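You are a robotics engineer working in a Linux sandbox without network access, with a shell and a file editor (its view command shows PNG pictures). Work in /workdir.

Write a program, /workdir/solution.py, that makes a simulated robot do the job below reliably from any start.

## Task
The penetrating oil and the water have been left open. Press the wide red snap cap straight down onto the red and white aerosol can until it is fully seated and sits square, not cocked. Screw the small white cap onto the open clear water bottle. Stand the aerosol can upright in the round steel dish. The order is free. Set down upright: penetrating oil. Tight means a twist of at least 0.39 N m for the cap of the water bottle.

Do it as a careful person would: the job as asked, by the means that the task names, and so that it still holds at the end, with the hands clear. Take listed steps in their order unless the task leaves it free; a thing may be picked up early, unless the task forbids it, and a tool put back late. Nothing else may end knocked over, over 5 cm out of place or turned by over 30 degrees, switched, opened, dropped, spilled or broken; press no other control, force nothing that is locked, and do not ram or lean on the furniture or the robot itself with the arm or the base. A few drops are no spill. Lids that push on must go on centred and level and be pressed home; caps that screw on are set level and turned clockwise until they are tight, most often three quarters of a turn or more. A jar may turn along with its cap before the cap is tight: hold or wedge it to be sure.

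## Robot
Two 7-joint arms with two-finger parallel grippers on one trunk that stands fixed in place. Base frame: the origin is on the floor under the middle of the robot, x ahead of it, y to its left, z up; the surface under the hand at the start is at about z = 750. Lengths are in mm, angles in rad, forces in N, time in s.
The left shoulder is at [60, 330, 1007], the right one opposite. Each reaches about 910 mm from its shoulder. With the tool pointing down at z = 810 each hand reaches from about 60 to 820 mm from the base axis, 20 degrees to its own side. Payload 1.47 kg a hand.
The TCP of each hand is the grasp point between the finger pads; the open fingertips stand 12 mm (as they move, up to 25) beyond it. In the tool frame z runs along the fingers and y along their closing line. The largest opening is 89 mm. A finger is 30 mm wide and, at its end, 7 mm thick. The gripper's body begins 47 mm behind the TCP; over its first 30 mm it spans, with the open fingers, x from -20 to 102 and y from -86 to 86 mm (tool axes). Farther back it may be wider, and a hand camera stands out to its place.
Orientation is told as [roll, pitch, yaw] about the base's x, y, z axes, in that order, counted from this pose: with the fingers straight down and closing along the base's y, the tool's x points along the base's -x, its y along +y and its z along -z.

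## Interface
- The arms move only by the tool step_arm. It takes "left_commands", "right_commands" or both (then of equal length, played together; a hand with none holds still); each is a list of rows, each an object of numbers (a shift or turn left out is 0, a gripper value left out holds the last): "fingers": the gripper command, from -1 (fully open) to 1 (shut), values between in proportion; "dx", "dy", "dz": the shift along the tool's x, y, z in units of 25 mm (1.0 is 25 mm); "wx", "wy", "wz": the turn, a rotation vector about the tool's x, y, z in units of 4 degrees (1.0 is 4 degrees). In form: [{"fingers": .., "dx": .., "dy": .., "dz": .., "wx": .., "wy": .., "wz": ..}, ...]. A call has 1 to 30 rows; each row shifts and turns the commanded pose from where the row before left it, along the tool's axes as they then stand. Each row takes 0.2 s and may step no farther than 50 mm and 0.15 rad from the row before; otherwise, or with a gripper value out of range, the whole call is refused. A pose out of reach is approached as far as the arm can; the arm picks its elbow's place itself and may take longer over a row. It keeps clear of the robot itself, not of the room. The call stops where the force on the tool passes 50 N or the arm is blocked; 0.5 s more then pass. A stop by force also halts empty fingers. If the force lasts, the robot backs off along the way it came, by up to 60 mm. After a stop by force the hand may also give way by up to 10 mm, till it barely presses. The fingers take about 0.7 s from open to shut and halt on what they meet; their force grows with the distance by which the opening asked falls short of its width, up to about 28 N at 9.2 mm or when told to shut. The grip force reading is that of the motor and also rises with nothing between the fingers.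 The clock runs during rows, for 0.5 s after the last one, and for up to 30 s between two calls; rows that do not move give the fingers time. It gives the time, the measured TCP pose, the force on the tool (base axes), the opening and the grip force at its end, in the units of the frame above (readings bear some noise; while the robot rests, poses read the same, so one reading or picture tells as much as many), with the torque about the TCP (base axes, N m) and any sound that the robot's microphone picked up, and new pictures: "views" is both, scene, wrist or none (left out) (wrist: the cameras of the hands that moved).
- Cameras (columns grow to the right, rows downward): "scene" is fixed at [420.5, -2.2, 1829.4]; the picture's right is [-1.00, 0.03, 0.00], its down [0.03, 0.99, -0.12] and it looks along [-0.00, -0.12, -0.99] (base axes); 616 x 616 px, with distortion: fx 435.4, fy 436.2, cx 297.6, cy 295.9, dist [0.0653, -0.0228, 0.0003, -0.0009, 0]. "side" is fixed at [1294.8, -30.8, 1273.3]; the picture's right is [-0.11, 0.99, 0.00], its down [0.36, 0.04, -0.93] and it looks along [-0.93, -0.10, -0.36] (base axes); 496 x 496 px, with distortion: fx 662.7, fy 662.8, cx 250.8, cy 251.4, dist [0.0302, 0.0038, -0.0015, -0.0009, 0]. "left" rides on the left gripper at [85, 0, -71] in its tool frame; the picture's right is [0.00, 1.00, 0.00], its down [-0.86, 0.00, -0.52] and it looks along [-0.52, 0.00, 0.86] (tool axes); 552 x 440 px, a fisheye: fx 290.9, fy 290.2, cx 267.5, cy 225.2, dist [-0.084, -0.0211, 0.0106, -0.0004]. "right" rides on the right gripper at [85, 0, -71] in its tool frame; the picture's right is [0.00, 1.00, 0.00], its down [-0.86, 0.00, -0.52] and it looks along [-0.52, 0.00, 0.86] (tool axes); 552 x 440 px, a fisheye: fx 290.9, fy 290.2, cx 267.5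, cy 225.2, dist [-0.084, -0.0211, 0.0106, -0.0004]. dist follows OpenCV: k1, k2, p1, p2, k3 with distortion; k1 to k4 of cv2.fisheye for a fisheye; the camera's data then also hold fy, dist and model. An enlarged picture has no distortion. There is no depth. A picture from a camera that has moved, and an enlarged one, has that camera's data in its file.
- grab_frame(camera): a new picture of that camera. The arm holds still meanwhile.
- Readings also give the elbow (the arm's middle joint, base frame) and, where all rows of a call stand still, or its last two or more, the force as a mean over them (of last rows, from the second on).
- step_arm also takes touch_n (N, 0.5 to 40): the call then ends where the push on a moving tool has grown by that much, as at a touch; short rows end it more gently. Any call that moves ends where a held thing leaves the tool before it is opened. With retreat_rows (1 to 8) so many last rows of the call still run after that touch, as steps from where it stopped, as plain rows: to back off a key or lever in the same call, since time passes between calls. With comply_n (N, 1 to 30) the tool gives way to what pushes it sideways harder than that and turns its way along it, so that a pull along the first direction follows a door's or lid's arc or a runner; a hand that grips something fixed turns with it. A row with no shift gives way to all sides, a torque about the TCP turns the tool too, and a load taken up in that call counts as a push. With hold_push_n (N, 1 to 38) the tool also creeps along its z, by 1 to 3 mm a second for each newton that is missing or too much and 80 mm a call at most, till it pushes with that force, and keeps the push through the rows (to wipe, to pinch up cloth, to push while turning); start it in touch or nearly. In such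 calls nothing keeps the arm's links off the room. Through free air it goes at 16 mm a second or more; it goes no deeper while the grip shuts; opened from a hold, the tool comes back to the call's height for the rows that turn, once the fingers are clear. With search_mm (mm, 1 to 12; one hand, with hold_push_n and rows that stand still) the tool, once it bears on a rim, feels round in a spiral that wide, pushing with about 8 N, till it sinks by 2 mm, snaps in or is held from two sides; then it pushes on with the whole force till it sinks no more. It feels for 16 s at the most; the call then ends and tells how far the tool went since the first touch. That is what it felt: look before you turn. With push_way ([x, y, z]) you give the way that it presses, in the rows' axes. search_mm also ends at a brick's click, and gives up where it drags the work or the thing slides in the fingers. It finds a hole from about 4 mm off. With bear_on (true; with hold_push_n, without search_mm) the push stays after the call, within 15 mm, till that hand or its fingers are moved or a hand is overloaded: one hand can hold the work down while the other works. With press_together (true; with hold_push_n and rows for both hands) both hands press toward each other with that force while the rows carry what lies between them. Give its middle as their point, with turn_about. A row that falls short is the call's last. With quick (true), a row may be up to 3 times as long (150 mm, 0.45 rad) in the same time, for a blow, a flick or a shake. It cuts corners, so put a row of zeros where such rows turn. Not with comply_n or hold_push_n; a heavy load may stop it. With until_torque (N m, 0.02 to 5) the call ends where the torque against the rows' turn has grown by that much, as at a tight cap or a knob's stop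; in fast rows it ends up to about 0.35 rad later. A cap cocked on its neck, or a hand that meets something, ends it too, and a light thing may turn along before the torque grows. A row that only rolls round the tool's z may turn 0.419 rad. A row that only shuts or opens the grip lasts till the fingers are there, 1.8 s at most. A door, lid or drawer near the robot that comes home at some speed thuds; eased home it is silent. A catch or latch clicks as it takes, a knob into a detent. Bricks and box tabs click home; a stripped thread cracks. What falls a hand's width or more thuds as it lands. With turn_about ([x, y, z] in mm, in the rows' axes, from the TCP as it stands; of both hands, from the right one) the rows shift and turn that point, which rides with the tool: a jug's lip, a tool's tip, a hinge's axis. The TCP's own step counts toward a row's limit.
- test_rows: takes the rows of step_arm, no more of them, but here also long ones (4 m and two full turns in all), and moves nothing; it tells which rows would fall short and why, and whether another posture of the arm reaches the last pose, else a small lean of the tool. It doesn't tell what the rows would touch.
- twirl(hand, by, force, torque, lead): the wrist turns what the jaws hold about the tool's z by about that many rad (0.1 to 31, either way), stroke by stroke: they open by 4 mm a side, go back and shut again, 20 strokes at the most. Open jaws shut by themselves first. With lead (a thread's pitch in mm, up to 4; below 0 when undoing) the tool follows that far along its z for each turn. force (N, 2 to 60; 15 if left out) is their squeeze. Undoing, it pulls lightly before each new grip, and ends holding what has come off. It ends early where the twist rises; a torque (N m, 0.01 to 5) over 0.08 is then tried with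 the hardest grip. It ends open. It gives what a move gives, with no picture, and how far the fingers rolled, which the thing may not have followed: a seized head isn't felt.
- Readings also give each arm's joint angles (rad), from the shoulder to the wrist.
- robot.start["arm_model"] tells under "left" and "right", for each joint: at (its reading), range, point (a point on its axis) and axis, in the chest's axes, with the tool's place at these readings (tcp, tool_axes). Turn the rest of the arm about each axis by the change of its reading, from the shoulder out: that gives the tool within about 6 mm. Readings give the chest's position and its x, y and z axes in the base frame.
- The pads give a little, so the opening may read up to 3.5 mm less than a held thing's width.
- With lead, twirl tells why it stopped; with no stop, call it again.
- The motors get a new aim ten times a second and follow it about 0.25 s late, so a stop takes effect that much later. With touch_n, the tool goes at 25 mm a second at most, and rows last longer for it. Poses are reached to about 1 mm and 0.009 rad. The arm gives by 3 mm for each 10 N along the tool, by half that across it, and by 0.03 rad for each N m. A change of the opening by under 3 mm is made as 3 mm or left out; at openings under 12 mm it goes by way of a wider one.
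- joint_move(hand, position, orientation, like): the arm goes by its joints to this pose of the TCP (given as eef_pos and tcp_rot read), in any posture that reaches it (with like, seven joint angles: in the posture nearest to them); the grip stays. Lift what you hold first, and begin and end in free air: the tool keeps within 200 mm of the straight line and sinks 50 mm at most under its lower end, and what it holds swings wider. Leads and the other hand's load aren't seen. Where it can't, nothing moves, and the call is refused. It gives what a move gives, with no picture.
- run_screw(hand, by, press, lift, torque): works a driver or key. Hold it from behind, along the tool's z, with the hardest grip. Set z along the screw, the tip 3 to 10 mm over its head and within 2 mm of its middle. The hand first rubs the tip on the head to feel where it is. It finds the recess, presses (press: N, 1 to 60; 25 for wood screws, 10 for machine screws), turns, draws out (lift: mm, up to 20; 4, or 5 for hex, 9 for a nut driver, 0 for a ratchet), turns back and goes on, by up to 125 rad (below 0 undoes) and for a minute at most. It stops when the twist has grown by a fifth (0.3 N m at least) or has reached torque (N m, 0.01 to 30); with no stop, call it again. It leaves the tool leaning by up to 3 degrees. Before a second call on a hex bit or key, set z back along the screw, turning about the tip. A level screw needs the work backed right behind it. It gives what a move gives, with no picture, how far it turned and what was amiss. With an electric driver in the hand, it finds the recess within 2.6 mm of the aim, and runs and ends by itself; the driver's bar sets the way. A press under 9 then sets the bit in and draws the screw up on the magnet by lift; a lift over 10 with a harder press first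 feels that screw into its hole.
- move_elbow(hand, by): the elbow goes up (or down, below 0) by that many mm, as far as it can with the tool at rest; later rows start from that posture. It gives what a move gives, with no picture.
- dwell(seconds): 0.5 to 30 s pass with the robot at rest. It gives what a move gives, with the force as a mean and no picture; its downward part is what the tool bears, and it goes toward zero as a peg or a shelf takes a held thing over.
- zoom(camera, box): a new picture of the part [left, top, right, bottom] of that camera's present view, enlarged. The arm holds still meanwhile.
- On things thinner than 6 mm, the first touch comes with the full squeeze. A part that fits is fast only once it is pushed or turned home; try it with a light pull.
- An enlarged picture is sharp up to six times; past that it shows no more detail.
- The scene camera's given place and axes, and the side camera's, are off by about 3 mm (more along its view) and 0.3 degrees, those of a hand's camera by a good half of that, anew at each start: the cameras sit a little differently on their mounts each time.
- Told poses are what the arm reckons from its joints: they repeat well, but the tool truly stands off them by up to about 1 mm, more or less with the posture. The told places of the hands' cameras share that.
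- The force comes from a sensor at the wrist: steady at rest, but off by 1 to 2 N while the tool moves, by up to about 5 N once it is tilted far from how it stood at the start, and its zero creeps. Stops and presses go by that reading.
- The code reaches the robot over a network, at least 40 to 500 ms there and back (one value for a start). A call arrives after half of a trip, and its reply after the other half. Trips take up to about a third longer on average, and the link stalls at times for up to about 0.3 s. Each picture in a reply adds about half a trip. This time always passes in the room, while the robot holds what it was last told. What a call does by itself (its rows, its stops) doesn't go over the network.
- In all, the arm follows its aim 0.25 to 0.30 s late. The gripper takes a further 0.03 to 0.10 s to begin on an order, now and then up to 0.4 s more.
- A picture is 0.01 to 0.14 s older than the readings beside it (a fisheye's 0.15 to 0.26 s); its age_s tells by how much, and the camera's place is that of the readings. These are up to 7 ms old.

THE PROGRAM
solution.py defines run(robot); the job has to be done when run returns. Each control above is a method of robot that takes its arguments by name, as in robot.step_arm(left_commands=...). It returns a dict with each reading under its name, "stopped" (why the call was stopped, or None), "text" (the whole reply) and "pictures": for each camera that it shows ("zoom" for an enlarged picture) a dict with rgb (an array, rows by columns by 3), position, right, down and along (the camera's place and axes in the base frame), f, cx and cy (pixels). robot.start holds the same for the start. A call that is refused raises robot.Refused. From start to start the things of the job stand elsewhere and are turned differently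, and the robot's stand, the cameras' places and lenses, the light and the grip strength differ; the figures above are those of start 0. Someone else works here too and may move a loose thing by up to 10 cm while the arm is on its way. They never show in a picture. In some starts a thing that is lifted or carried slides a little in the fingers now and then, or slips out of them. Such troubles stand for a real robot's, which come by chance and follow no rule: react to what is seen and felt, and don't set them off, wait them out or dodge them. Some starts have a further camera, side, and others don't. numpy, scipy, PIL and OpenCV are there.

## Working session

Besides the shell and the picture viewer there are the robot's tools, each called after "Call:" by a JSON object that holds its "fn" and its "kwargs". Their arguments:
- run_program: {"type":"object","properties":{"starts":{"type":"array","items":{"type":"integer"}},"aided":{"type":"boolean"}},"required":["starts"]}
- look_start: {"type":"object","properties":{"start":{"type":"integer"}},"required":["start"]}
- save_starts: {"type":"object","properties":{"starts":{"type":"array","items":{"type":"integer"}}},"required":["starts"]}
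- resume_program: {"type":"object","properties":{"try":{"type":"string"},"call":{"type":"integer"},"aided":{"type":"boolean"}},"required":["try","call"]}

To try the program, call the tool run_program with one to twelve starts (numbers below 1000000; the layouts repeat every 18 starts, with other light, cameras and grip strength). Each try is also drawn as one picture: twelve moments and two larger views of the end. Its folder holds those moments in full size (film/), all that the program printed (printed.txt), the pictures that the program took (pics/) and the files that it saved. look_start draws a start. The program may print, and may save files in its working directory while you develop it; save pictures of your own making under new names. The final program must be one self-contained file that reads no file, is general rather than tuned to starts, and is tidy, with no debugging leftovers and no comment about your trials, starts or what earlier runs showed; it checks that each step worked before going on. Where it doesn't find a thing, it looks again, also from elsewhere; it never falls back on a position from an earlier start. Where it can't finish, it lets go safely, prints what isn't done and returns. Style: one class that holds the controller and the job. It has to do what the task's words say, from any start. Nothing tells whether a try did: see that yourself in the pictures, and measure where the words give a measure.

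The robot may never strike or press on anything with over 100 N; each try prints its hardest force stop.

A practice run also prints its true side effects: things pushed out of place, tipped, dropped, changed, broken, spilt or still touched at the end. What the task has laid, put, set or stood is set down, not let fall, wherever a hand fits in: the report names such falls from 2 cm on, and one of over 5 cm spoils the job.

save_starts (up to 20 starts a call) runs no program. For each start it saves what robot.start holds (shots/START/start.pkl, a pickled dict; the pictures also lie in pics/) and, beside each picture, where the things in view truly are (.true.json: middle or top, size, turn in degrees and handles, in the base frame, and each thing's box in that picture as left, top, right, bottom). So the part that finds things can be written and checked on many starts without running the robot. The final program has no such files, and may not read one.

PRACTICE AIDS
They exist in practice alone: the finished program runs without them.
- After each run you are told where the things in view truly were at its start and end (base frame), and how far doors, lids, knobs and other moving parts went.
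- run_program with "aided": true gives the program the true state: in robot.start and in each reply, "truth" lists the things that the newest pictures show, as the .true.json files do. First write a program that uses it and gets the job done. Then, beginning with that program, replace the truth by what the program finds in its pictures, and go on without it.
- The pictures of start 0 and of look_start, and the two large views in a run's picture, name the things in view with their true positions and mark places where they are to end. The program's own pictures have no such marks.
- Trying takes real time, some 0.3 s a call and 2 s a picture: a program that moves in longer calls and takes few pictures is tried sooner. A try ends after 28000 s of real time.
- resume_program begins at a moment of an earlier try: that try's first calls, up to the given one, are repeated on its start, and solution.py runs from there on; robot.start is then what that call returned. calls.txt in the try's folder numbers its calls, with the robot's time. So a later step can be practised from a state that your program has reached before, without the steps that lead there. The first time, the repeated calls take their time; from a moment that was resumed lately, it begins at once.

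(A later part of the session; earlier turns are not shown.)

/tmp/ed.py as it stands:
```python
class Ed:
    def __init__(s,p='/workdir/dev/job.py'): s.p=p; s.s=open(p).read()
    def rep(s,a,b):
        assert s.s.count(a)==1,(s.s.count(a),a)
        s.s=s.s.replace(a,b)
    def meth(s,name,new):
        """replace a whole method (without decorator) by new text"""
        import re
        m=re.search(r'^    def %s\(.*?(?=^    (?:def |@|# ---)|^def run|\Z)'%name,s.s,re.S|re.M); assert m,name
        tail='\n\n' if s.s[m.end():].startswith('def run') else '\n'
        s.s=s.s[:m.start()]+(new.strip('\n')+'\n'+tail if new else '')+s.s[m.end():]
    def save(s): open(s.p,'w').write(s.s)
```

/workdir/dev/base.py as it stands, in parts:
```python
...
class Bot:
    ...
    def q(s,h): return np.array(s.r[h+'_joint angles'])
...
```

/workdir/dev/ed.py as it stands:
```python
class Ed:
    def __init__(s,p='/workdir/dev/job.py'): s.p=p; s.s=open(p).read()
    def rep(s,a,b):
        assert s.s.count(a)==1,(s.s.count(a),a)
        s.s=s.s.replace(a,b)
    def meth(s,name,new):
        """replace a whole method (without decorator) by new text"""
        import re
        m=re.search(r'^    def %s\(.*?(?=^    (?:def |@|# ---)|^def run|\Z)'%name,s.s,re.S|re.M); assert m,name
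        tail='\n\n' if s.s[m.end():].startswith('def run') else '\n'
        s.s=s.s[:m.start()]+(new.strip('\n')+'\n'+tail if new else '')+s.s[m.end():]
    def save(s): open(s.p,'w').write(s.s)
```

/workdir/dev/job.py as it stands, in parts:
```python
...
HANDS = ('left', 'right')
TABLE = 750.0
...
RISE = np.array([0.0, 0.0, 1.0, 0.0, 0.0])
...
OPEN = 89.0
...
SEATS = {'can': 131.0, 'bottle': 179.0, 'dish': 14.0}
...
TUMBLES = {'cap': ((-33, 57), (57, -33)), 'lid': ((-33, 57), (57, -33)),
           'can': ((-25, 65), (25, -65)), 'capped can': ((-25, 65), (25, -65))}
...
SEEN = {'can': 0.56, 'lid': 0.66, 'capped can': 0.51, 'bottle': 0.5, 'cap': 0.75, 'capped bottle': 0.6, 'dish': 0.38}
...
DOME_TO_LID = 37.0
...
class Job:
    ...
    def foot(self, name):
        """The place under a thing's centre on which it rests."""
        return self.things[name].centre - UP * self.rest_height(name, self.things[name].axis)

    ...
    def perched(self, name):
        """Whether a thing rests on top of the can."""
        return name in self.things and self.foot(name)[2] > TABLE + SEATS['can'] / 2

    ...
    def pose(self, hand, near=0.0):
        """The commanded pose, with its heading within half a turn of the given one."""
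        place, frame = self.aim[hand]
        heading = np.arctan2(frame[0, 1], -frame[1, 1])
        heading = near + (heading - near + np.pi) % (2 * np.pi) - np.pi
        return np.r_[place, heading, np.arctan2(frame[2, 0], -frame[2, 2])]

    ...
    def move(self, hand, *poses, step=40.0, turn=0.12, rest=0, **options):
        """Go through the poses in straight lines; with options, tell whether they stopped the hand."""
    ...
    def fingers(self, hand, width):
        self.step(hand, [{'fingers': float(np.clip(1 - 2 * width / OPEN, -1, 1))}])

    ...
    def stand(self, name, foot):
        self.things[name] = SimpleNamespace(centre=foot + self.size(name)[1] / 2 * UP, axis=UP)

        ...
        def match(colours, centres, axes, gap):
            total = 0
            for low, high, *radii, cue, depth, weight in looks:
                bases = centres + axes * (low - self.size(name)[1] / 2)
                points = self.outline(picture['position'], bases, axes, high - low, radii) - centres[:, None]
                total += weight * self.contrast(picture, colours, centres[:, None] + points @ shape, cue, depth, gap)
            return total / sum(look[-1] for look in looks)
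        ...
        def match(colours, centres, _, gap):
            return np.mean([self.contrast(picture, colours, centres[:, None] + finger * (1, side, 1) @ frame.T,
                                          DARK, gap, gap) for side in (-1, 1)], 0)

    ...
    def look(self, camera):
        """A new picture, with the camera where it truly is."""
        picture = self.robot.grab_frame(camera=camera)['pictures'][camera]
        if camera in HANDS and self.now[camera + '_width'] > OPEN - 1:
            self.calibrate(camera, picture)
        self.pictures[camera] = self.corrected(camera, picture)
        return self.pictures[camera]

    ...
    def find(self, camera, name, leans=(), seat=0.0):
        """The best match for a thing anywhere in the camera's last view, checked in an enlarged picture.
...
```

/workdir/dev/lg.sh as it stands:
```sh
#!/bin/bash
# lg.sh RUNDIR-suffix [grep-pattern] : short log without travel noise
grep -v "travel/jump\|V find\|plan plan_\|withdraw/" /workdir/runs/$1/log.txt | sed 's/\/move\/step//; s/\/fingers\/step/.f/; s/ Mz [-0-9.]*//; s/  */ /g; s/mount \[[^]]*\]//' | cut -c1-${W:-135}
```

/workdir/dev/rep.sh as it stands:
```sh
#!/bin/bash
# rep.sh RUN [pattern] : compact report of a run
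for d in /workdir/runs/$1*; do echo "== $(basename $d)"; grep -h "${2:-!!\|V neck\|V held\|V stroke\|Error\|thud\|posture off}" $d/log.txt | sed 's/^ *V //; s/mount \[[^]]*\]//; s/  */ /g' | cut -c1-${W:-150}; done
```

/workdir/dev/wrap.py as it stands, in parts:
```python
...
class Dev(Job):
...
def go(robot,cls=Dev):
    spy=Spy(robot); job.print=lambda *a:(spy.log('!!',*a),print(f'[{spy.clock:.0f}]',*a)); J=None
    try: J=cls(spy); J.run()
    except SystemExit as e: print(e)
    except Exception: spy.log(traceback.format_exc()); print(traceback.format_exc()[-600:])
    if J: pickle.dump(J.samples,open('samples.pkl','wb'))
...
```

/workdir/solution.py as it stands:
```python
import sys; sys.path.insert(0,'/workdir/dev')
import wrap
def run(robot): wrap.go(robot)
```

```bash
cd /workdir; for d in runs/031*; do echo "== $(basename $d) $(grep -h 'V stroke' $d/log.txt | tail -1) | snap: $(grep -h 'snap' $d/log.txt | grep -o 'press[a-z_]*/.*F \[[^]]*\]' | sed 's/\/move.*F//') | $(grep -c fingertips $d/log.txt) | $(grep '~ lid' $d/log.txt | tail -1 | sed 's/  */ /g') $(grep '~ cap' $d/log.txt | tail -1| sed 's/  */ /g')"; done; W=150 dev/lg.sh 031_start234 | grep -B14 -A3 "fell short" | cut -c1-150;  W=150 dev/rep.sh 031_start234 '!!\|V survey\|V fetch\|V held\|V stroke'
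```

```text
== 031_start234    V stroke 256 deg 0.58 | snap: press [-1.6, 0.1, 16.2] | 0 |  ~ lid [395, -219, 917] 0 -73  ~ cap [398, 17, 934] 0 -94
== 031_start235    V stroke 256 deg 0.59 | snap: press [2.4, 3.7, 20.6] | 0 |  ~ lid [454, -149, 917] 0 -79  ~ cap [511, 127, 934] 0 -21
== 031_start236    V stroke 258 deg 0.56 | snap: press [-1.3, 1.3, 14.2] | 0 |  ~ lid [471, -74, 917] 0 -79  ~ cap [530, 189, 934] 0 -19
== 031_start237    V stroke 256 deg 0.57 | snap: press [-1.7, -0.6, 22.2] | 0 |  ~ lid [373, -227, 917] 0 -21  ~ cap [283, 55, 934] 0 15
== 031_start238    V stroke 256 deg 0.57 | snap: press [0.4, -0.3, 19.1] | 0 |  ~ lid [506, -215, 917] 0 -30  ~ cap [471, 50, 934] 0 22
== 031_start239    V stroke 252 deg 0.58 | snap: press [-2.9, -1.5, 21.1] | 0 |  ~ lid [443, -164, 917] 0 -95  ~ cap [446, 87, 934] 0 -1
== 031_start240    V stroke 255 deg 0.59 | snap: press [-0.2, -0.9, 13.7] | 0 |  ~ lid [430, 44, 917] 0 -92  ~ cap [532, 185, 934] 0 15
== 031_start241    V stroke 255 deg 0.57 | snap: press [-2.1, -1.4, 20.5] | 0 |  ~ lid [473, -143, 917] 0 -85  ~ cap [558, 135, 934] 0 6
== 031_start242    V stroke 256 deg 0.58 | snap: press [-2.2, 1.5, 15.7] | 0 |  ~ lid [335, -133, 917] 0 -92  ~ cap [414, 153, 934] 0 -23
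 V survey dish(388,-222)0.87 cap(554,-23)0.98 bottle(392,13)0.80 lid(615,-143)0.82 can(785,-177)0.65
24 [38.7] travel r [315.4, 58.1, 1011.7] F [-0.4, -0.9, 0.6] w 88.9 0.0 
25 [39.9] creep r [315.5, 58.2, 1001.1] F [-0.5, -1.0, 0.5] w 88.9 0.1 
!! the right hand fell short of its aim
26 [41.5] attempt r [315.6, 57.9, 1041.2] F [-0.4, -0.9, 0.4] w 88.9 0.1 
27 [42.4] attempt r [315.8, 57.9, 1046.8] F [-0.1, -1.0, 0.4] w 88.9 0.0 
 V survey dish(388,-222)0.87 cap(554,-23)0.98 bottle(393,13)0.80 lid(615,-143)0.82 can(785,-177)0.65
== 031_start234
survey dish(388,-222)0.87 cap(554,-23)0.98 bottle(392,13)0.80 lid(615,-143)0.82 can(785,-177)0.65
!! the right hand fell short of its aim
survey dish(388,-222)0.87 cap(554,-23)0.98 bottle(393,13)0.80 lid(615,-143)0.82 can(785,-177)0.65
fetch lid right 4.3 [-36. 35.] > [ 4. 35.] [ 615. -143.] > [ 786. -178.] lift 181
held lid 0.93 err [0.2, -1.3, -1.1] slid [-3.2 0.36 -0.44] #20
held lid 0.91 err [-0.3, -0.9, -1.8] slid [-3.2 0.84 -1.28] #21
survey dish(391,-220)0.87 cap(557,-21)0.98 bottle(395,14)0.80 capped can(784,-173)0.67
fetch capped can right 7.8 [-19. 65.] > [-23. 65.] [ 778. -171.] > [ 524. -161.] lift 18
survey dish(391,-222)0.87 cap(558,-23)0.98 bottle(395,13)0.80 capped can(534,-168)0.77
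fetch capped can right 3.7 [-101. 0.] > [-118. 0.] [ 534. -169.] > [ 392. -222.] lift 62
held capped can 0.51 err [-1.3, -0.7, 4.2] slid [-2.24 0.36 2.48] #35
held capped can 0.49 err [-1.8, -1.6, 3.0] slid [-2.24 0.84 4. ] #36
survey dish(392,-219)0.71 cap(558,-21)0.98 bottle(396,15)0.80 capped can(395,-219)0.71
fetch cap right 7.9 [99. 0.] > [119. 0.] [557. -21.] > [395. 16.] lift 208
!! the right hand was stopped in row 4 (right hand): the held thing left the tool; the commanded pose is now the measured one
!! the right hand does not hold the cap
survey dish(392,-220)0.71 cap(588,-67)0.93[-0.0, -0.0, -1.0] bottle(396,15)0.80 capped can(395,-219)0.71
fetch cap right 8.0 [ 88. -33.] > [84. 57.] [589. -56.] > [ 566. -109.] lift 21
survey dish(391,-219)0.71 cap(566,-86)0.97[0.1, 1.0, 0.0] bottle(396,15)0.80 capped can(395,-219)0.71
fetch cap right 5.9 [ 83. -33.] > [95. 57.] [568. -67.] > [552. -92.] lift 13
survey dish(391,-219)0.71 cap(551,-75)0.98 bottle(396,16)0.80 capped can(395,-218)0.71
fetch cap right 6.4 [89. 0.] > [86. 0.] [550. -76.] > [395. 16.] lift 208
held cap 0.86 err [-1.3, -1.3, 0.3] slid [-1.04 -1.08 -0.39] #65
held cap 0.90 err [-0.2, -0.8, 0.3] slid [-0.63 -0.36 -1.24] #66
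stroke 160 deg 0.00
stroke 256 deg 0.58
survey dish(391,-219)0.71 capped bottle(396,15)0.79 capped can(395,-218)0.70
```

```bash
cd /workdir; W=150 dev/lg.sh 031_start235 | grep -B10 -A14 "^!! the left hand was" | cut -c1-140;  W=150 dev/rep.sh 031_start242 '!!\|V survey\|V fetch\|V held\|V stroke'
```

```text
136 [228.4] travel l [528.4, 30.8, 981.4] F [0.0, 0.2, 0.1] w 88.5 0.1 
 V inspect left capped can 0.73 err [0.3, -2.2, 7.0] miss [ 1.26 -2.94 0. ]  #24
138 [230.0] fetch l [529.5, 27.1, 981.7] F [-0.1, 0.4, -0.1] w 88.5 0.0 
139 [234.5] creep l [528.6, 27.2, 885.3] F [-0.1, 0.5, 0.1] w 88.5 0.0 
140 [235.9] grip.f l [529.0, 27.0, 886.3] F [0.1, 0.5, -0.1] w 66.1 27.4 
 ~ can [530, 30, 831] 0 2
 ~ lid [530, 30, 903] 0 -45
141 [237.7] fetch l [499.5, -47.3, 948.7] F [0.0, 0.0, -0.3] w 54.2 0.0 stopped in row 4 (left hand): the held thing left the tool; the comm
 ~ can [541, 21, 831] 1 -24
 ~ lid [540, 21, 903] 1 -71
!! the left hand was stopped in row 4 (left hand): the held thing left the tool; the commanded pose is now the measured one
!! the left hand does not hold the capped can
 ~ can [541, 20, 831] 0 -24
 ~ lid [541, 20, 903] 0 -71
143 [240.5] attempt l [499.2, -47.2, 986.6] F [0.2, 0.2, -0.5] w 88.9 0.1 
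 V survey dish(451,-150)0.86 capped bottle(511,125)0.81 capped can(541,17)0.75
 V fetch capped can left 3.3 [-106. 0.] > [-113. 0.] [541. 18.] > [ 452. -151.] lift 62
156 [253.9] fetch.f l [309.9, 520.3, 1136.7] F [0.2, 0.1, 0.2] w 88.9 0.1 
159 [258.9] travel l [541.3, 18.2, 981.5] F [0.4, 0.1, -0.1] w 88.9 0.0 
 V inspect left capped can 0.74 err [-0.1, -2.6, 7.0] miss [-0.42 -0.42 0. ]  #29
161 [260.5] fetch l [541.4, 18.1, 981.5] F [0.4, 0.2, -0.2] w 88.9 0.0 
162 [265.1] creep l [541.6, 17.8, 886.0] F [-0.1, 0.2, 0.1] w 88.9 0.1 
163 [266.4] grip.f l [541.9, 17.6, 886.9] F [0.7, -0.1, 1.2] w 65.1 27.2 
 ~ can [542, 20, 831] 0 -24
 ~ lid [542, 20, 903] 0 -71
== 031_start242
survey dish(335,-126)0.86 cap(462,86)0.98 bottle(418,157)0.88 lid(523,-32)0.83 can(778,27)0.67
fetch cap left 7.1 [-31. -22.] > [-67. -22.] [463. 87.] > [599. 185.] lift 18
survey dish(333,-131)0.87 cap(598,182)0.96 bottle(415,152)0.88 lid(520,-38)0.83 can(775,22)0.68
fetch cap left 4.9 [31. 0.] > [33. 0.] [599. 183.] > [416. 153.] lift 208
held cap 0.95 err [-0.2, 0.2, -0.6] slid [-2.78 0.36 1.24] #21
held cap 0.92 err [0.5, 0.5, 0.7] slid [-2.24 -0.36 -0.07] #22
stroke 160 deg 0.00
stroke 256 deg 0.58
survey dish(331,-134)0.87 capped bottle(412,152)0.85 lid(519,-40)0.83 can(773,20)0.67
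fetch lid left 4.8 [ 1. 35.] > [-30. 35.] [519. -40.] > [774. 20.] lift 181
held lid 0.94 err [0.8, 0.0, -0.7] slid [0.56 0. 1.08] #32
held lid 0.94 err [0.5, 0.1, -1.4] slid [ 0.6 0.36 -0. ] #33
survey dish(332,-131)0.87 capped bottle(412,154)0.86 capped can(771,25)0.68
fetch capped can left 8.8 [-8. 65.] > [24. 65.] [764. 26.] > [440. -39.] lift 18
survey dish(330,-132)0.86 capped bottle(411,153)0.85 capped can(444,-38)0.76
fetch capped can left 3.1 [-137. 0.] > [-138. 0.] [444. -38.] > [ 331. -133.] lift 62
held capped can 0.50 err [-0.2, -1.4, 3.6] slid [-1.08 -0.72 4.48] #45
held capped can 0.51 err [0.1, -1.8, 3.2] slid [-1.44 -0.84 3.88] #46
survey dish(335,-133)0.67 capped bottle(415,153)0.85 capped can(336,-132)0.76
```

```bash
cd /workdir; python - <<'EOF'
import re,glob,numpy as np
for f in sorted(glob.glob('runs/0[123]*/log.txt')):
    P={}; last=''
    for l in open(f):
        m=re.match(r'\s+~ (\w+) \[(.*?)\] (\d+)',l)
        if m:
            p=np.array(eval(m.group(2))); n=m.group(1)
            w=re.search(r' w ([0-9.]+) ([0-9.]+)',last)
            if (n not in P or np.linalg.norm(p-P[n])>15) and w and float(w.group(2))<3 and 'left the' not in last and 'fingers' not in last: print(f.split('/')[1],n,P.get(n),p,last[:70].strip())
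            P[n]=p
        elif re.match(r'\d+ \[',l): last=l
EOF
sed -n 1,40p runs/031_start234/log.txt | grep -v "V find" | cut -c1-150; sed -n 22,26p runs/031_start234/calls.txt
```

```text
017_start146 bottle None [532 189 844] 26 [38.6] hold_bottle/move/step l [532.5, 187.1, 1015.0] F [0.1, 0.3,
017_start155 can [779 -38 831] [571 -68 831] 65 [89.2] fetch/move/step r [565.5, -67.4, 861.4] F [0.6, 0.6, 0.5] Mz
017_start155 lid [779 -38 903] [571 -68 903] 65 [89.2] fetch/move/step r [565.5, -67.4, 861.4] F [0.6, 0.6, 0.5] Mz
019_start163 can None [ 558 -104  783] 48 [83.4] clear_hands/travel/jump r [503.0, -48.3, 934.8] F [3.9, -2.2
019_start163 bottle [513 127 844] [499  40 781] 48 [83.4] clear_hands/travel/jump r [503.0, -48.3, 934.8] F [3.9, -2.2
021_start180 lid None [ 621 -140  773] 74 [134.5] withdraw/travel/jump r [524.4, -323.6, 1099.0] F [-0.1, 0.3
021_start185 cap None [576  48 758] 94 [158.8] fetch/travel/jump l [575.7, 208.7, 1024.2] F [0.4, 0.1, -0.
023_start225 bottle None [424  86 844] 40 [66.4] fetch/travel/jump l [622.6, 248.7, 1073.7] F [-0.3, -0.2, 0.
023_start225 lid [523 -48 782] [520 -66 783] 169 [287.3] attempt/move/step r [513.1, -51.0, 830.3] F [-0.5, 0.2, 0.
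026_start226 can None [ 720 -145  831] 3 [218.8]  r [717.4, -142.5, 911.8] F [-0.7, -0.6, 1.6] Mz -0.02 w 66.
027_start226 lid [ 718 -143  906] [ 731 -164  902] 2 [216.6]  r [717.4, -142.2, 913.3] F [-0.3, 0.3, 0.5] Mz -0.01 w 88.9
027_start226 lid [ 723 -149  918] [ 688 -125  903] 7 [225.9]  r [720.4, -147.7, 919.3] F [-0.2, 0.1, 0.4] Mz 0.0 w 88.9 0
031_start234 bottle None [397  16 844] 261 [431.4] fetch/travel/jump r [545.2, -210.0, 1228.9] F [0.3, -1.2,
1 [2.2] withdraw/travel/jump l [412.2, 221.0, 1158.4] F [-0.1, -0.1, 0.6] Mz 0.0 w 88.9 0.1  
2 [3.9] withdraw/travel/jump l [409.2, 336.5, 1152.7] F [0.1, 0.1, -0.1] Mz 0.0 w 88.9 0.1  
3 [5.5] withdraw/travel/jump l [373.4, 438.8, 1145.8] F [-0.2, 0.6, 0.0] Mz 0.0 w 88.9 0.0  
4 [7.3] withdraw/travel/jump l [309.9, 520.7, 1137.2] F [0.0, 0.4, 0.5] Mz 0.0 w 88.9 0.0  
5 [9.5] withdraw/travel/jump r [357.4, -312.4, 1141.1] F [-0.1, -0.1, 0.0] Mz 0.0 w 88.9 0.0  
6 [11.4] withdraw/travel/jump r [352.5, -418.5, 1140.6] F [-0.2, -0.1, -0.1] Mz 0.0 w 88.9 0.0  
7 [13.3] withdraw/travel/jump r [310.5, -520.2, 1136.6] F [0.0, 0.2, -0.2] Mz 0.0 w 88.9 0.0  
8 [14.3] withdraw/travel/jump r [310.4, -520.0, 1136.7] F [-0.1, 0.3, -0.2] Mz 0.0 w 88.9 0.1  
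   V survey dish(388,-222)0.87 cap(554,-23)0.98 bottle(392,13)0.80 lid(615,-143)0.82 can(785,-177)0.65
22 [35.8] hold_bottle/travel/jump r [463.0, -131.0, 1147.1] F [-0.6, -1.0, 0.3] Mz 0.13 w 88.9 0.1  
23 [37.5] hold_bottle/travel/jump r [313.9, 58.4, 1011.6] F [-0.4, -0.7, 0.7] Mz 0.12 w 88.9 0.1  
24 [38.7] travel/move/step r [315.4, 58.1, 1011.7] F [-0.4, -0.9, 0.6] Mz 0.14 w 88.9 0.0  
25 [39.9] creep/move/step r [315.5, 58.2, 1001.1] F [-0.5, -1.0, 0.5] Mz 0.16 w 88.9 0.1  
!! the right hand fell short of its aim
26 [41.5] attempt/move/step r [315.6, 57.9, 1041.2] F [-0.4, -0.9, 0.4] Mz 0.13 w 88.9 0.1  
27 [42.4] attempt/move/step r [315.8, 57.9, 1046.8] F [-0.1, -1.0, 0.4] Mz 0.13 w 88.9 0.0  
28 [45.4] withdraw/travel/jump r [429.7, -287.8, 1086.3] F [-0.8, -0.7, 0.3] Mz 0.09 w 88.9 0.1  
29 [47.2] withdraw/travel/jump r [310.2, -518.9, 1136.7] F [0.3, 0.3, 0.1] Mz 0.0 w 88.9 0.1  
30 [48.9] withdraw/travel/jump r [309.9, -519.9, 1136.7] F [0.1, 0.1, -0.1] Mz 0.0 w 88.9 0.1  
   V survey dish(388,-222)0.87 cap(554,-23)0.98 bottle(393,13)0.80 lid(615,-143)0.82 can(785,-177)0.65
   V fetch lid right 4.3 [-36.  35.] > [ 4. 35.] [ 615. -143.] > [ 786. -178.] lift 181
44 [67.8] fetch/fingers/step r [309.9, -519.9, 1136.7] F [0.0, 0.2, -0.1] Mz 0.0 w 88.9 0.1  
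45 [69.1] fetch/travel/jump r [309.9, -519.9, 1136.7] F [0.1, 0.2, -0.2] Mz 0.0 w 88.9 0.0  
46 [71.5] fetch/travel/jump r [539.8, -453.7, 1071.2] F [-0.5, -0.5, 0.2] Mz 0.04 w 88.9 0.1  
47 [73.2] fetch/travel/jump r [656.9, -164.5, 950.3] F [-0.1, -0.5, 0.5] Mz 0.04 w 88.9 0.0  
48 [75.2] travel/move/step r [659.1, -163.3, 949.9] F [-0.2, -0.4, 0.2] Mz 0.04 w 88.9 0.0  
22 35.8 s joint_move
23 37.5 s joint_move
24 38.7 s step_arm
25 39.9 s step_arm
26 41.5 s step_arm
```

```bash
cd /workdir; python - <<'EOF'
import sys; sys.path.insert(0,'dev')
from ed import Ed
e=Ed()
e.meth('perched','''
    def base(self, name):
        """What a thing rests on, unless that is the table."""
        height = self.foot(name)[2] - TABLE if name in self.things else 0
        return next((other for other in ('can', 'dish') if abs(height - SEATS[other]) < 5), None)
''')
e.rep("'can' if self.perched(name) else None","self.base(name)")
e.rep("if self.perched('lid'):","if self.base('lid') == 'can':")
e.rep("if self.perched(top):","if self.base(top) == 'can':")
e.save()
EOF
cat > dev/x4.py <<'EOF'
import sys; sys.path.insert(0,'/workdir/dev')
import wrap, job, numpy as np
from job import *
class X(wrap.Dev):
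    def run(s):
        h=min(HANDS,key=lambda h:s.now[h+'_width']); p=s.pose(h)
        s.move(h,p+np.r_[0,0,25,0,0]); q=p+np.r_[0,0,25,0,0]; q[4]+=0.62 if p[4]<.5 else -0.62
        s.move(h,q); s.fingers(h,OPEN); s.move(h,q+130*RISE,rest=10)
        s.snapped=s.tight=True
        wrap.Dev.run(s)
def run(robot): wrap.go(robot,X)
EOF
cp dev/x4.py solution.py; grep -n "grip/fingers" runs/031_start237/log.txt | cut -c1-120; grep -n "grip/fingers" runs/031_start239/log.txt | cut -c1-120
```

```text
28:30 [50.1] grip/fingers/step l [287.1, 60.8, 862.7] F [-0.2, 0.4, 0.9] Mz -0.01 w 57.2 27.9  
39:39 [70.5] grip/fingers/step r [461.7, -20.9, 779.9] F [0.0, 0.1, 0.2] Mz 0.01 w 31.2 28.0  
60:54 [94.5] grip/fingers/step r [285.2, 54.1, 957.6] F [-0.3, 0.1, 0.3] Mz 0.02 w 31.6 27.9  
72:60 [114.2] grip/fingers/step r [285.0, 54.2, 957.3] F [0.1, 0.2, 0.2] Mz 0.02 w 31.2 28.3  
119:96 [174.6] grip/fingers/step r [520.0, -141.7, 781.3] F [-0.3, 0.4, 1.5] Mz -0.04 w 59.2 23.2  
176:136 [232.9] grip/fingers/step r [799.3, -121.0, 842.7] F [0.1, 1.1, 0.7] Mz -0.05 w 65.6 27.4  
209:163 [276.8] grip/fingers/step r [520.6, -161.9, 886.5] F [1.3, 1.2, 2.0] Mz -0.02 w 65.6 27.8  
26:28 [54.2] grip/fingers/step r [440.4, 86.1, 862.7] F [-0.5, -1.4, 1.9] Mz 0.16 w 57.1 27.3  
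41:38 [75.9] grip/fingers/step l [559.7, 30.0, 780.3] F [-0.5, 0.0, 0.1] Mz 0.0 w 31.2 27.8  
65:53 [111.9] grip/fingers/step l [446.7, 87.1, 952.9] F [1.3, -1.7, 0.9] Mz 0.0 w 31.2 28.3  
80:59 [131.3] grip/fingers/step l [446.7, 87.5, 952.3] F [1.9, -2.0, 1.6] Mz -0.03 w 31.2 27.7  
130:96 [195.8] grip/fingers/step r [621.1, -92.0, 782.0] F [-0.3, -0.6, 3.0] Mz 0.04 w 59.3 25.8  
188:137 [256.4] grip/fingers/step r [719.5, -66.4, 842.3] F [-0.4, 0.0, 0.6] Mz 0.2 w 65.3 27.6  
221:163 [297.6] grip/fingers/step l [563.7, -57.8, 886.0] F [-1.1, 1.1, 2.2] Mz 0.01 w 65.5 28.1  
```

Call:
{"fn": "resume_program", "kwargs": {"try": "031_start239", "call": 137, "aided": true}}

```text
start 239: the program ran to its end; ended at 876 s after 367 calls; force stops 0; side effects: none; picture: runs/032_start239/film.png
truly, at the start (base frame, mm): penetrating oil can middle [732.0, -64.0, 831.0], turned 156.0 degrees; bottle of water middle [448.0, 85.0, 844.0], turned -24.0 degrees; nipple dish top [441.0, -163.0, 764.0], turned 27.0 degrees; steel parts dish middle [441.0, -163.0, 771.0], turned 27.0 degrees; lid middle [620.0, -90.0, 773.0], turned -90.0 degrees; spanner middle [635.0, -250.0, 754.0], turned -78.0 degrees; cap of the water bottle middle [560.0, 30.0, 758.0], turned -90.0 degrees; spoke nipple middle [719.0, 300.0, 875.0], turned 34.0 degrees; axle nut middle [740.0, -185.0, 754.0], turned -90.0 degrees
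truly, at the end (base frame, mm): penetrating oil can middle [445.0, -162.0, 845.0], turned 141.0 degrees; bottle of water middle [446.0, 87.0, 844.0], turned -25.0 degrees; nipple dish top [441.0, -163.0, 764.0], turned 27.0 degrees; lid middle [445.0, -162.0, 917.0], turned -99.0 degrees
truly, parts that move: spoke 4 anticlockwise of the valve hole turns from 0 (shut) to 25 (open) degrees: -0 at the start, -0 to -0 on the way, -0 at the end; spoke 5 anticlockwise of the valve hole turns from 0 (shut) to 25 (open) degrees: 0 at the start, 0 to 0 on the way, 0 at the end; spoke 2 anticlockwise of the valve hole turns from 0 (shut) to 25 (open) degrees: -0 at the start, -0 to -0 on the way, -0 at the end; spoke 3 anticlockwise of the valve hole turns from 0 (shut) to 25 (open) degrees: -0 at the start, -0 to -0 on the way, -0 at the end; spoke 6 anticlockwise of the valve hole turns from 0 (shut) to 25 (open) degrees: -0 at the start, -0 to -0 on the way, -0 at the end; kitchen scale tare button slides from 0 (shut) to 2 (open) mm: -0 at the start, -0 to -0 on the way, -0 at the end; spoke 8 anticlockwise of the valve hole turns from 0 (shut) to 25 (open) degrees: 0 at the start, 0 to 0 on the way, 0 at the end; spoke 7 anticlockwise of the valve hole turns from 0 (shut) to 25 (open) degrees: 0 at the start, 0 to 0 on the way, 0 at the end
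[340] the lid is nowhere to be seen
[410] the lid is nowhere to be seen
[479] the lid is nowhere to be seen
[548] the lid is nowhere to be seen
[615] the lid is nowhere to be seen
[681] the lid is nowhere to be seen
```

```bash
cd /workdir; grep "~ can\|V find\|V survey\|!!\|V fetch\|V insp" runs/032_start239/log.txt | grep -v "dish \|bottle \|V find scene cap " | sed 's/  */ /g' | cut -c1-130 | awk 'NR<=34 {print} NR>34{a[NR]=$0} END{print "..."; for(i=NR-32;i<=NR;i++) print a[i]}'
```

```text
 ~ can [728, -67, 856] 0 155
 ~ can [720, -67, 854] 35 150
 ~ can [801, -80, 783] 90 -89
 ~ can [801, -82, 783] 90 -89
 V find scene lid 0.37 [874. -81. 773.] [0.6, -0.7, -10.2]
 V find scene capped can 0.28 [814. -46. 838.] [13.3, 35.8, 55.0]
 V find scene lid lying 0.49 [873. -78. 783.] [0.0, 1.7, 0.0]
 V find scene capped can lying 0.50 [808. -80. 783.] [7.2, 2.1, 0.0]
 V find scene can 0.42 [835. -57. 830.] [33.8, 25.3, 47.5]
 V find scene can lying 0.56 [810. -80. 782.] [9.2, 1.8, -0.5]
 V find left lid 0.00
 V find left lid lying 0.00
 V find left lid perched 0.00
 V find right lid 0.00
 V find right lid lying 0.00
 V find right lid perched 0.00
 V survey dish(441,-161)0.87 capped bottle(445,87)0.83 can(810,-80)0.56[-1.0, -0.0, 0.0]
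!! the lid is nowhere to be seen
 V find scene lid 0.36 [874. -80. 773.] [0.5, -0.5, -10.2]
 V find scene capped can 0.28 [814. -46. 838.] [13.2, 35.7, 55.0]
 V find scene lid lying 0.49 [873. -78. 783.] [-0.1, 1.7, 0.0]
 V find scene capped can lying 0.50 [809. -80. 783.] [7.5, 2.2, 0.0]
 V find scene can 0.43 [839. -59. 830.] [38.0, 23.4, 47.5]
 V find scene can lying 0.56 [810. -80. 782.] [8.9, 2.5, -0.5]
 V find left lid 0.00
 V find left lid lying 0.00
 V find left lid perched 0.00
 V find right lid 0.00
 V find right lid lying 0.00
 V find right lid perched 0.00
 V survey dish(441,-161)0.86 capped bottle(445,87)0.83 can(809,-79)0.56[-1.0, -0.0, 0.0]
!! the lid is nowhere to be seen
 V find scene lid 0.36 [874. -80. 773.] [0.6, -0.5, -10.2]
 V find scene capped can 0.28 [815. -46. 838.] [13.5, 36.0, 55.0]
...
 V find scene lid 0.36 [620. 184. 773.] [-0.0, -2.0, -10.2]
 V find scene capped can 0.37 [595. 179. 838.] [46.8, -4.8, 55.0]
 V find scene lid lying 0.57 [620. 184. 783.] [-0.4, -1.7, 0.0]
 V find scene capped can lying 0.68 [557. 183. 783.] [8.9, -1.2, 0.0]
 V survey dish(442,-164)0.86 capped bottle(446,84)0.83 capped can(556,182)0.68[1.0, 0.0, 0.0]
 V fetch capped can left 6.4 [ 1. -25.] > [-72. 65.] [565. 183.] > [580. 195.] lift 72
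 V inspect left capped can 0.75 err [4.0, -0.3, 0.0] miss [-4.9 0.96 0. ] mount [-0.69 -1.58 1.28] #51
 ~ can [548, 183, 783] 90 -89
 ~ can [578, 187, 851] 0 140
 ~ can [578, 187, 831] 0 140
 ~ can [579, 187, 831] 0 140
 V find scene lid 0.39 [599. 193. 773.] [20.2, 6.1, -130.2]
 V find scene capped can 0.76 [575. 185. 838.] [-4.3, -1.6, 7.0]
 V survey dish(437,-163)0.86 capped bottle(442,85)0.82 capped can(574,185)0.76
 V fetch capped can left 6.2 [-26. 0.] > [-22. 0.] [575. 185.] > [542. -56.] lift 18
 V inspect left capped can 0.71 err [1.2, -2.2, 7.0] miss [ 5.5 -0.54 0. ] mount [-0.69 -1.58 1.28] #56
 ~ can [578, 185, 831] 0 140
 ~ can [544, -57, 848] 0 144
 ~ can [544, -57, 831] 0 144
 ~ can [544, -58, 831] 0 144
 V find scene lid 0.47 [556. -98. 773.] [12.5, -39.9, -130.2]
 V find scene capped can 0.75 [546. -59. 838.] [1.8, -1.1, 7.0]
 V survey dish(443,-164)0.86 capped bottle(447,84)0.83 capped can(545,-59)0.75
 V fetch capped can left 3.1 [-122. 0.] > [-124. 0.] [546. -59.] > [ 443. -164.] lift 62
 V inspect left capped can 0.75 err [-1.3, -2.6, 7.0] miss [-3.1 -1.5 0. ] mount [ 0.25 -1.11 1.05] #61
 ~ can [506, -67, 892] 0 141
 ~ can [506, -68, 892] 0 141
 ~ can [445, -162, 891] 0 141
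 ~ can [445, -162, 882] 0 141
 ~ can [445, -162, 845] 0 141
 V find scene lid 0.43 [ 439. -217. 787.] [-5.6, -55.3, -130.2]
 V find scene capped can 0.72 [ 447. -163. 852.] [1.9, -0.7, 7.0]
 V survey dish(441,-163)0.68 capped bottle(446,84)0.83 capped can(446,-162)0.72
```

View /workdir/runs/032_start239/film.png

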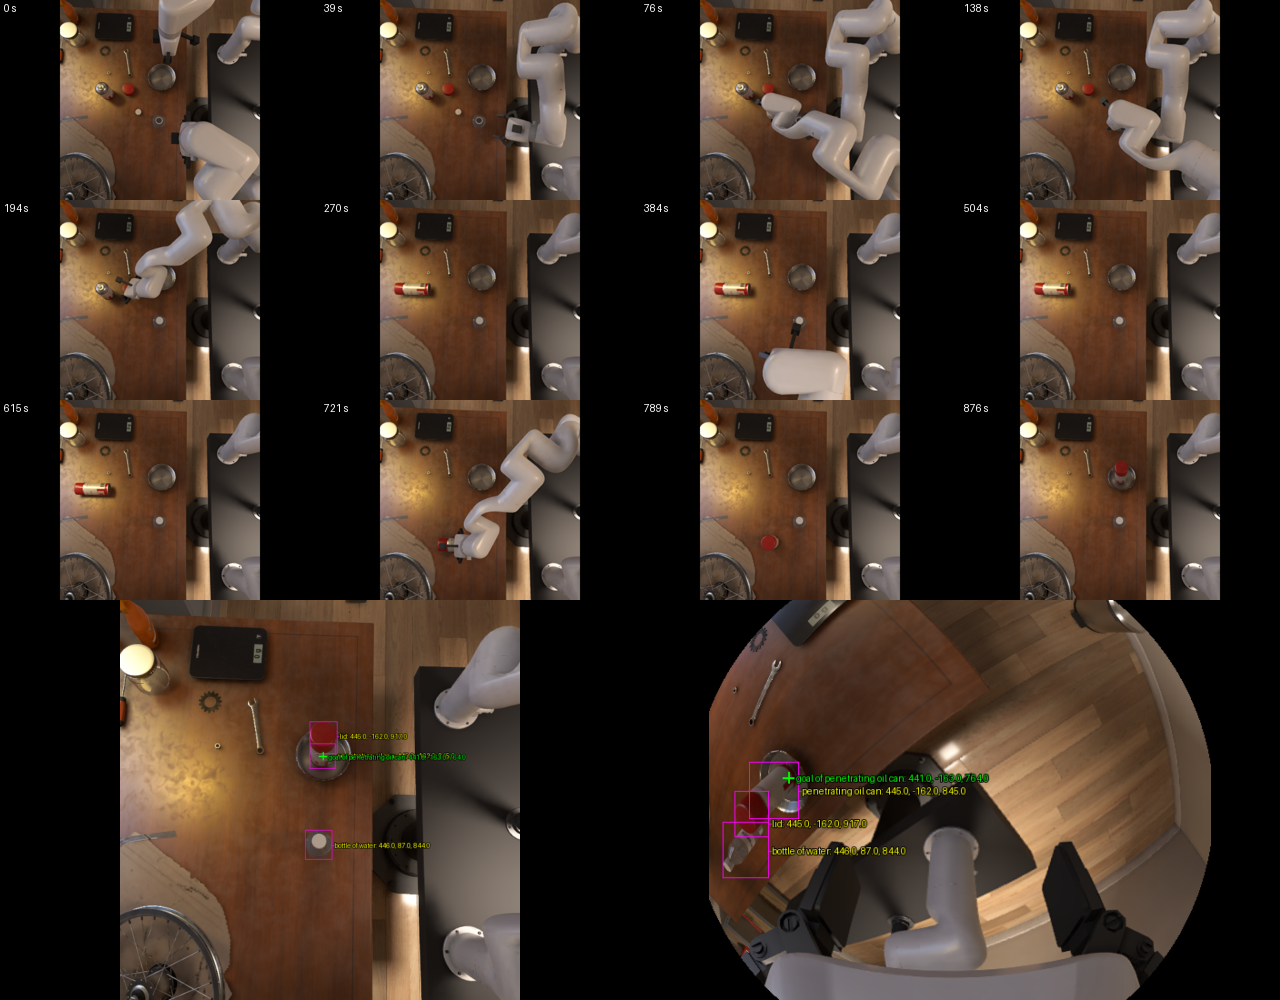

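```bash
cd /workdir; python - <<'EOF'
import sys; sys.path.insert(0,'dev')
from ed import Ed
e=Ed()
e.meth('spot','''
    def spot(self, camera, *names):
        """Note the one of these things that the camera's last view shows best, if it shows any."""
        def margin(thing):
            expected = {'capped can': self.snapped, 'capped bottle': self.tight}.get(thing.name, False)
            return thing.score - SEEN[thing.name] + 0.08 * expected

        found = [self.find(camera, name) for name in names]
        if max(map(margin, found)) < 0.12:
            found += [self.find(camera, name, (np.pi / 2,)) for name in names if name in TUMBLES]
            if names == ('lid',):
                found.append(self.find(camera, 'lid', (0, 0.25, 0.5), SEATS['can']))
        best = max(found, key=margin)
        if margin(best) > 0:
            self.things[best.name] = best
''')
e.meth('spot_all','''
    def lacks(self, *names):
        return not any(name in self.things for name in names)

    def spot_all(self, camera):
        """Note what the camera shows of the things not found yet; tell whether all are found now."""
        self.look(camera)
        if self.lacks('dish'):
            self.spot(camera, 'dish')
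        if self.lacks('cap', 'capped bottle'):
            self.spot(camera, 'cap', 'capped bottle')
        if self.lacks('bottle', 'capped bottle'):
            self.spot(camera, 'bottle')
        if self.lacks('lid', 'capped can'):
            self.spot(camera, *(('lid', 'capped can') if self.snapped else ('lid',)))
        if self.base('lid') == 'can':
            dome = self.things['lid'].centre - DOME_TO_LID * self.things['lid'].axis
            self.stand('can', np.r_[dome[:2], TABLE])
        self.snapped &= self.lacks('lid')
        if self.lacks('can') and not self.snapped:
            self.spot(camera, 'can')
        return not any(self.lacks(name, whole) for name, whole in PARTS.items())
''')
e.rep("# Height over the support's foot at which","""# The parts, and what each ends up in.
PARTS = {'cap': 'capped bottle', 'bottle': 'capped bottle', 'lid': 'capped can', 'can': 'capped can', 'dish': 'dish'}
# Height over the support's foot at which""")
e.save()
EOF
grep -n "def survey" -A18 dev/job.py; grep -h "V find scene \(bottle\|capped bottle\|cap \)" runs/031*/log.txt runs/023*/log.txt | sed 's/  */ /g' | awk '{n=$4; s=$5; if($5=="bottle"){n="capped bottle"; s=$6} if($5=="lying"){n="cap lying"; s=$6}; print n, int(s*20)/20}' | sort | uniq -c | tr '\n' ';'
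```

```text
1176:    def survey(self):
1177-        """Find the things from the scene camera, and what that does not show from the hands."""
1178-        self.things, self.earlier = {}, self.things
1179-        complete = self.spot_all('scene')
1180-        if self.things:
1181-            self.map_clutter(self.pictures['scene'])
1182-        for hand in HANDS:
1183-            if not complete:
1184-                shoulder = self.arms[hand].shoulder
1185-                pose = np.r_[470, 0.3 * shoulder[1], TABLE + 370, -np.sign(shoulder[1]) * 2.6, 0]
1186-                plan = self.choose(hand, np.tile(pose, (8, 1, 1)), np.zeros(8))
1187-                if plan:
1188-                    self.travel(hand, plan.postures[0], pose)
1189-                    complete = self.spot_all(hand)
1190-                    self.travel(hand, self.parked(hand))
1191-
1192-    def inspect(self, hand, name):
1193-        """Where the hand camera sees a thing that should be near its last known place."""
1194-        known, picture = self.things[name], self.look(hand)
      2 bottle 0.7;      3 bottle 0.75;     11 bottle 0.8;     14 bottle 0.85;      7 bottle 0.9;      1 cap 0;      2 cap 0.4;     20 cap 0.45;     55 cap 0.5;     30 cap 0.55;      4 cap 0.6;      1 cap 0.65;      2 cap 0.9;     34 cap 0.95;      1 cap lying 0.95;      2 capped bottle 0.4;     22 capped bottle 0.45;     13 capped bottle 0.5;     13 capped bottle 0.75;     70 capped bottle 0.8;     29 capped bottle 0.85;
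```

```bash
cd /workdir && wc -l dev/job.py && cat dev/shim.py
```

```text
1253 dev/job.py
import sys; sys.path.insert(0,'/workdir/dev')
import wrap
def run(robot): wrap.go(robot)
```

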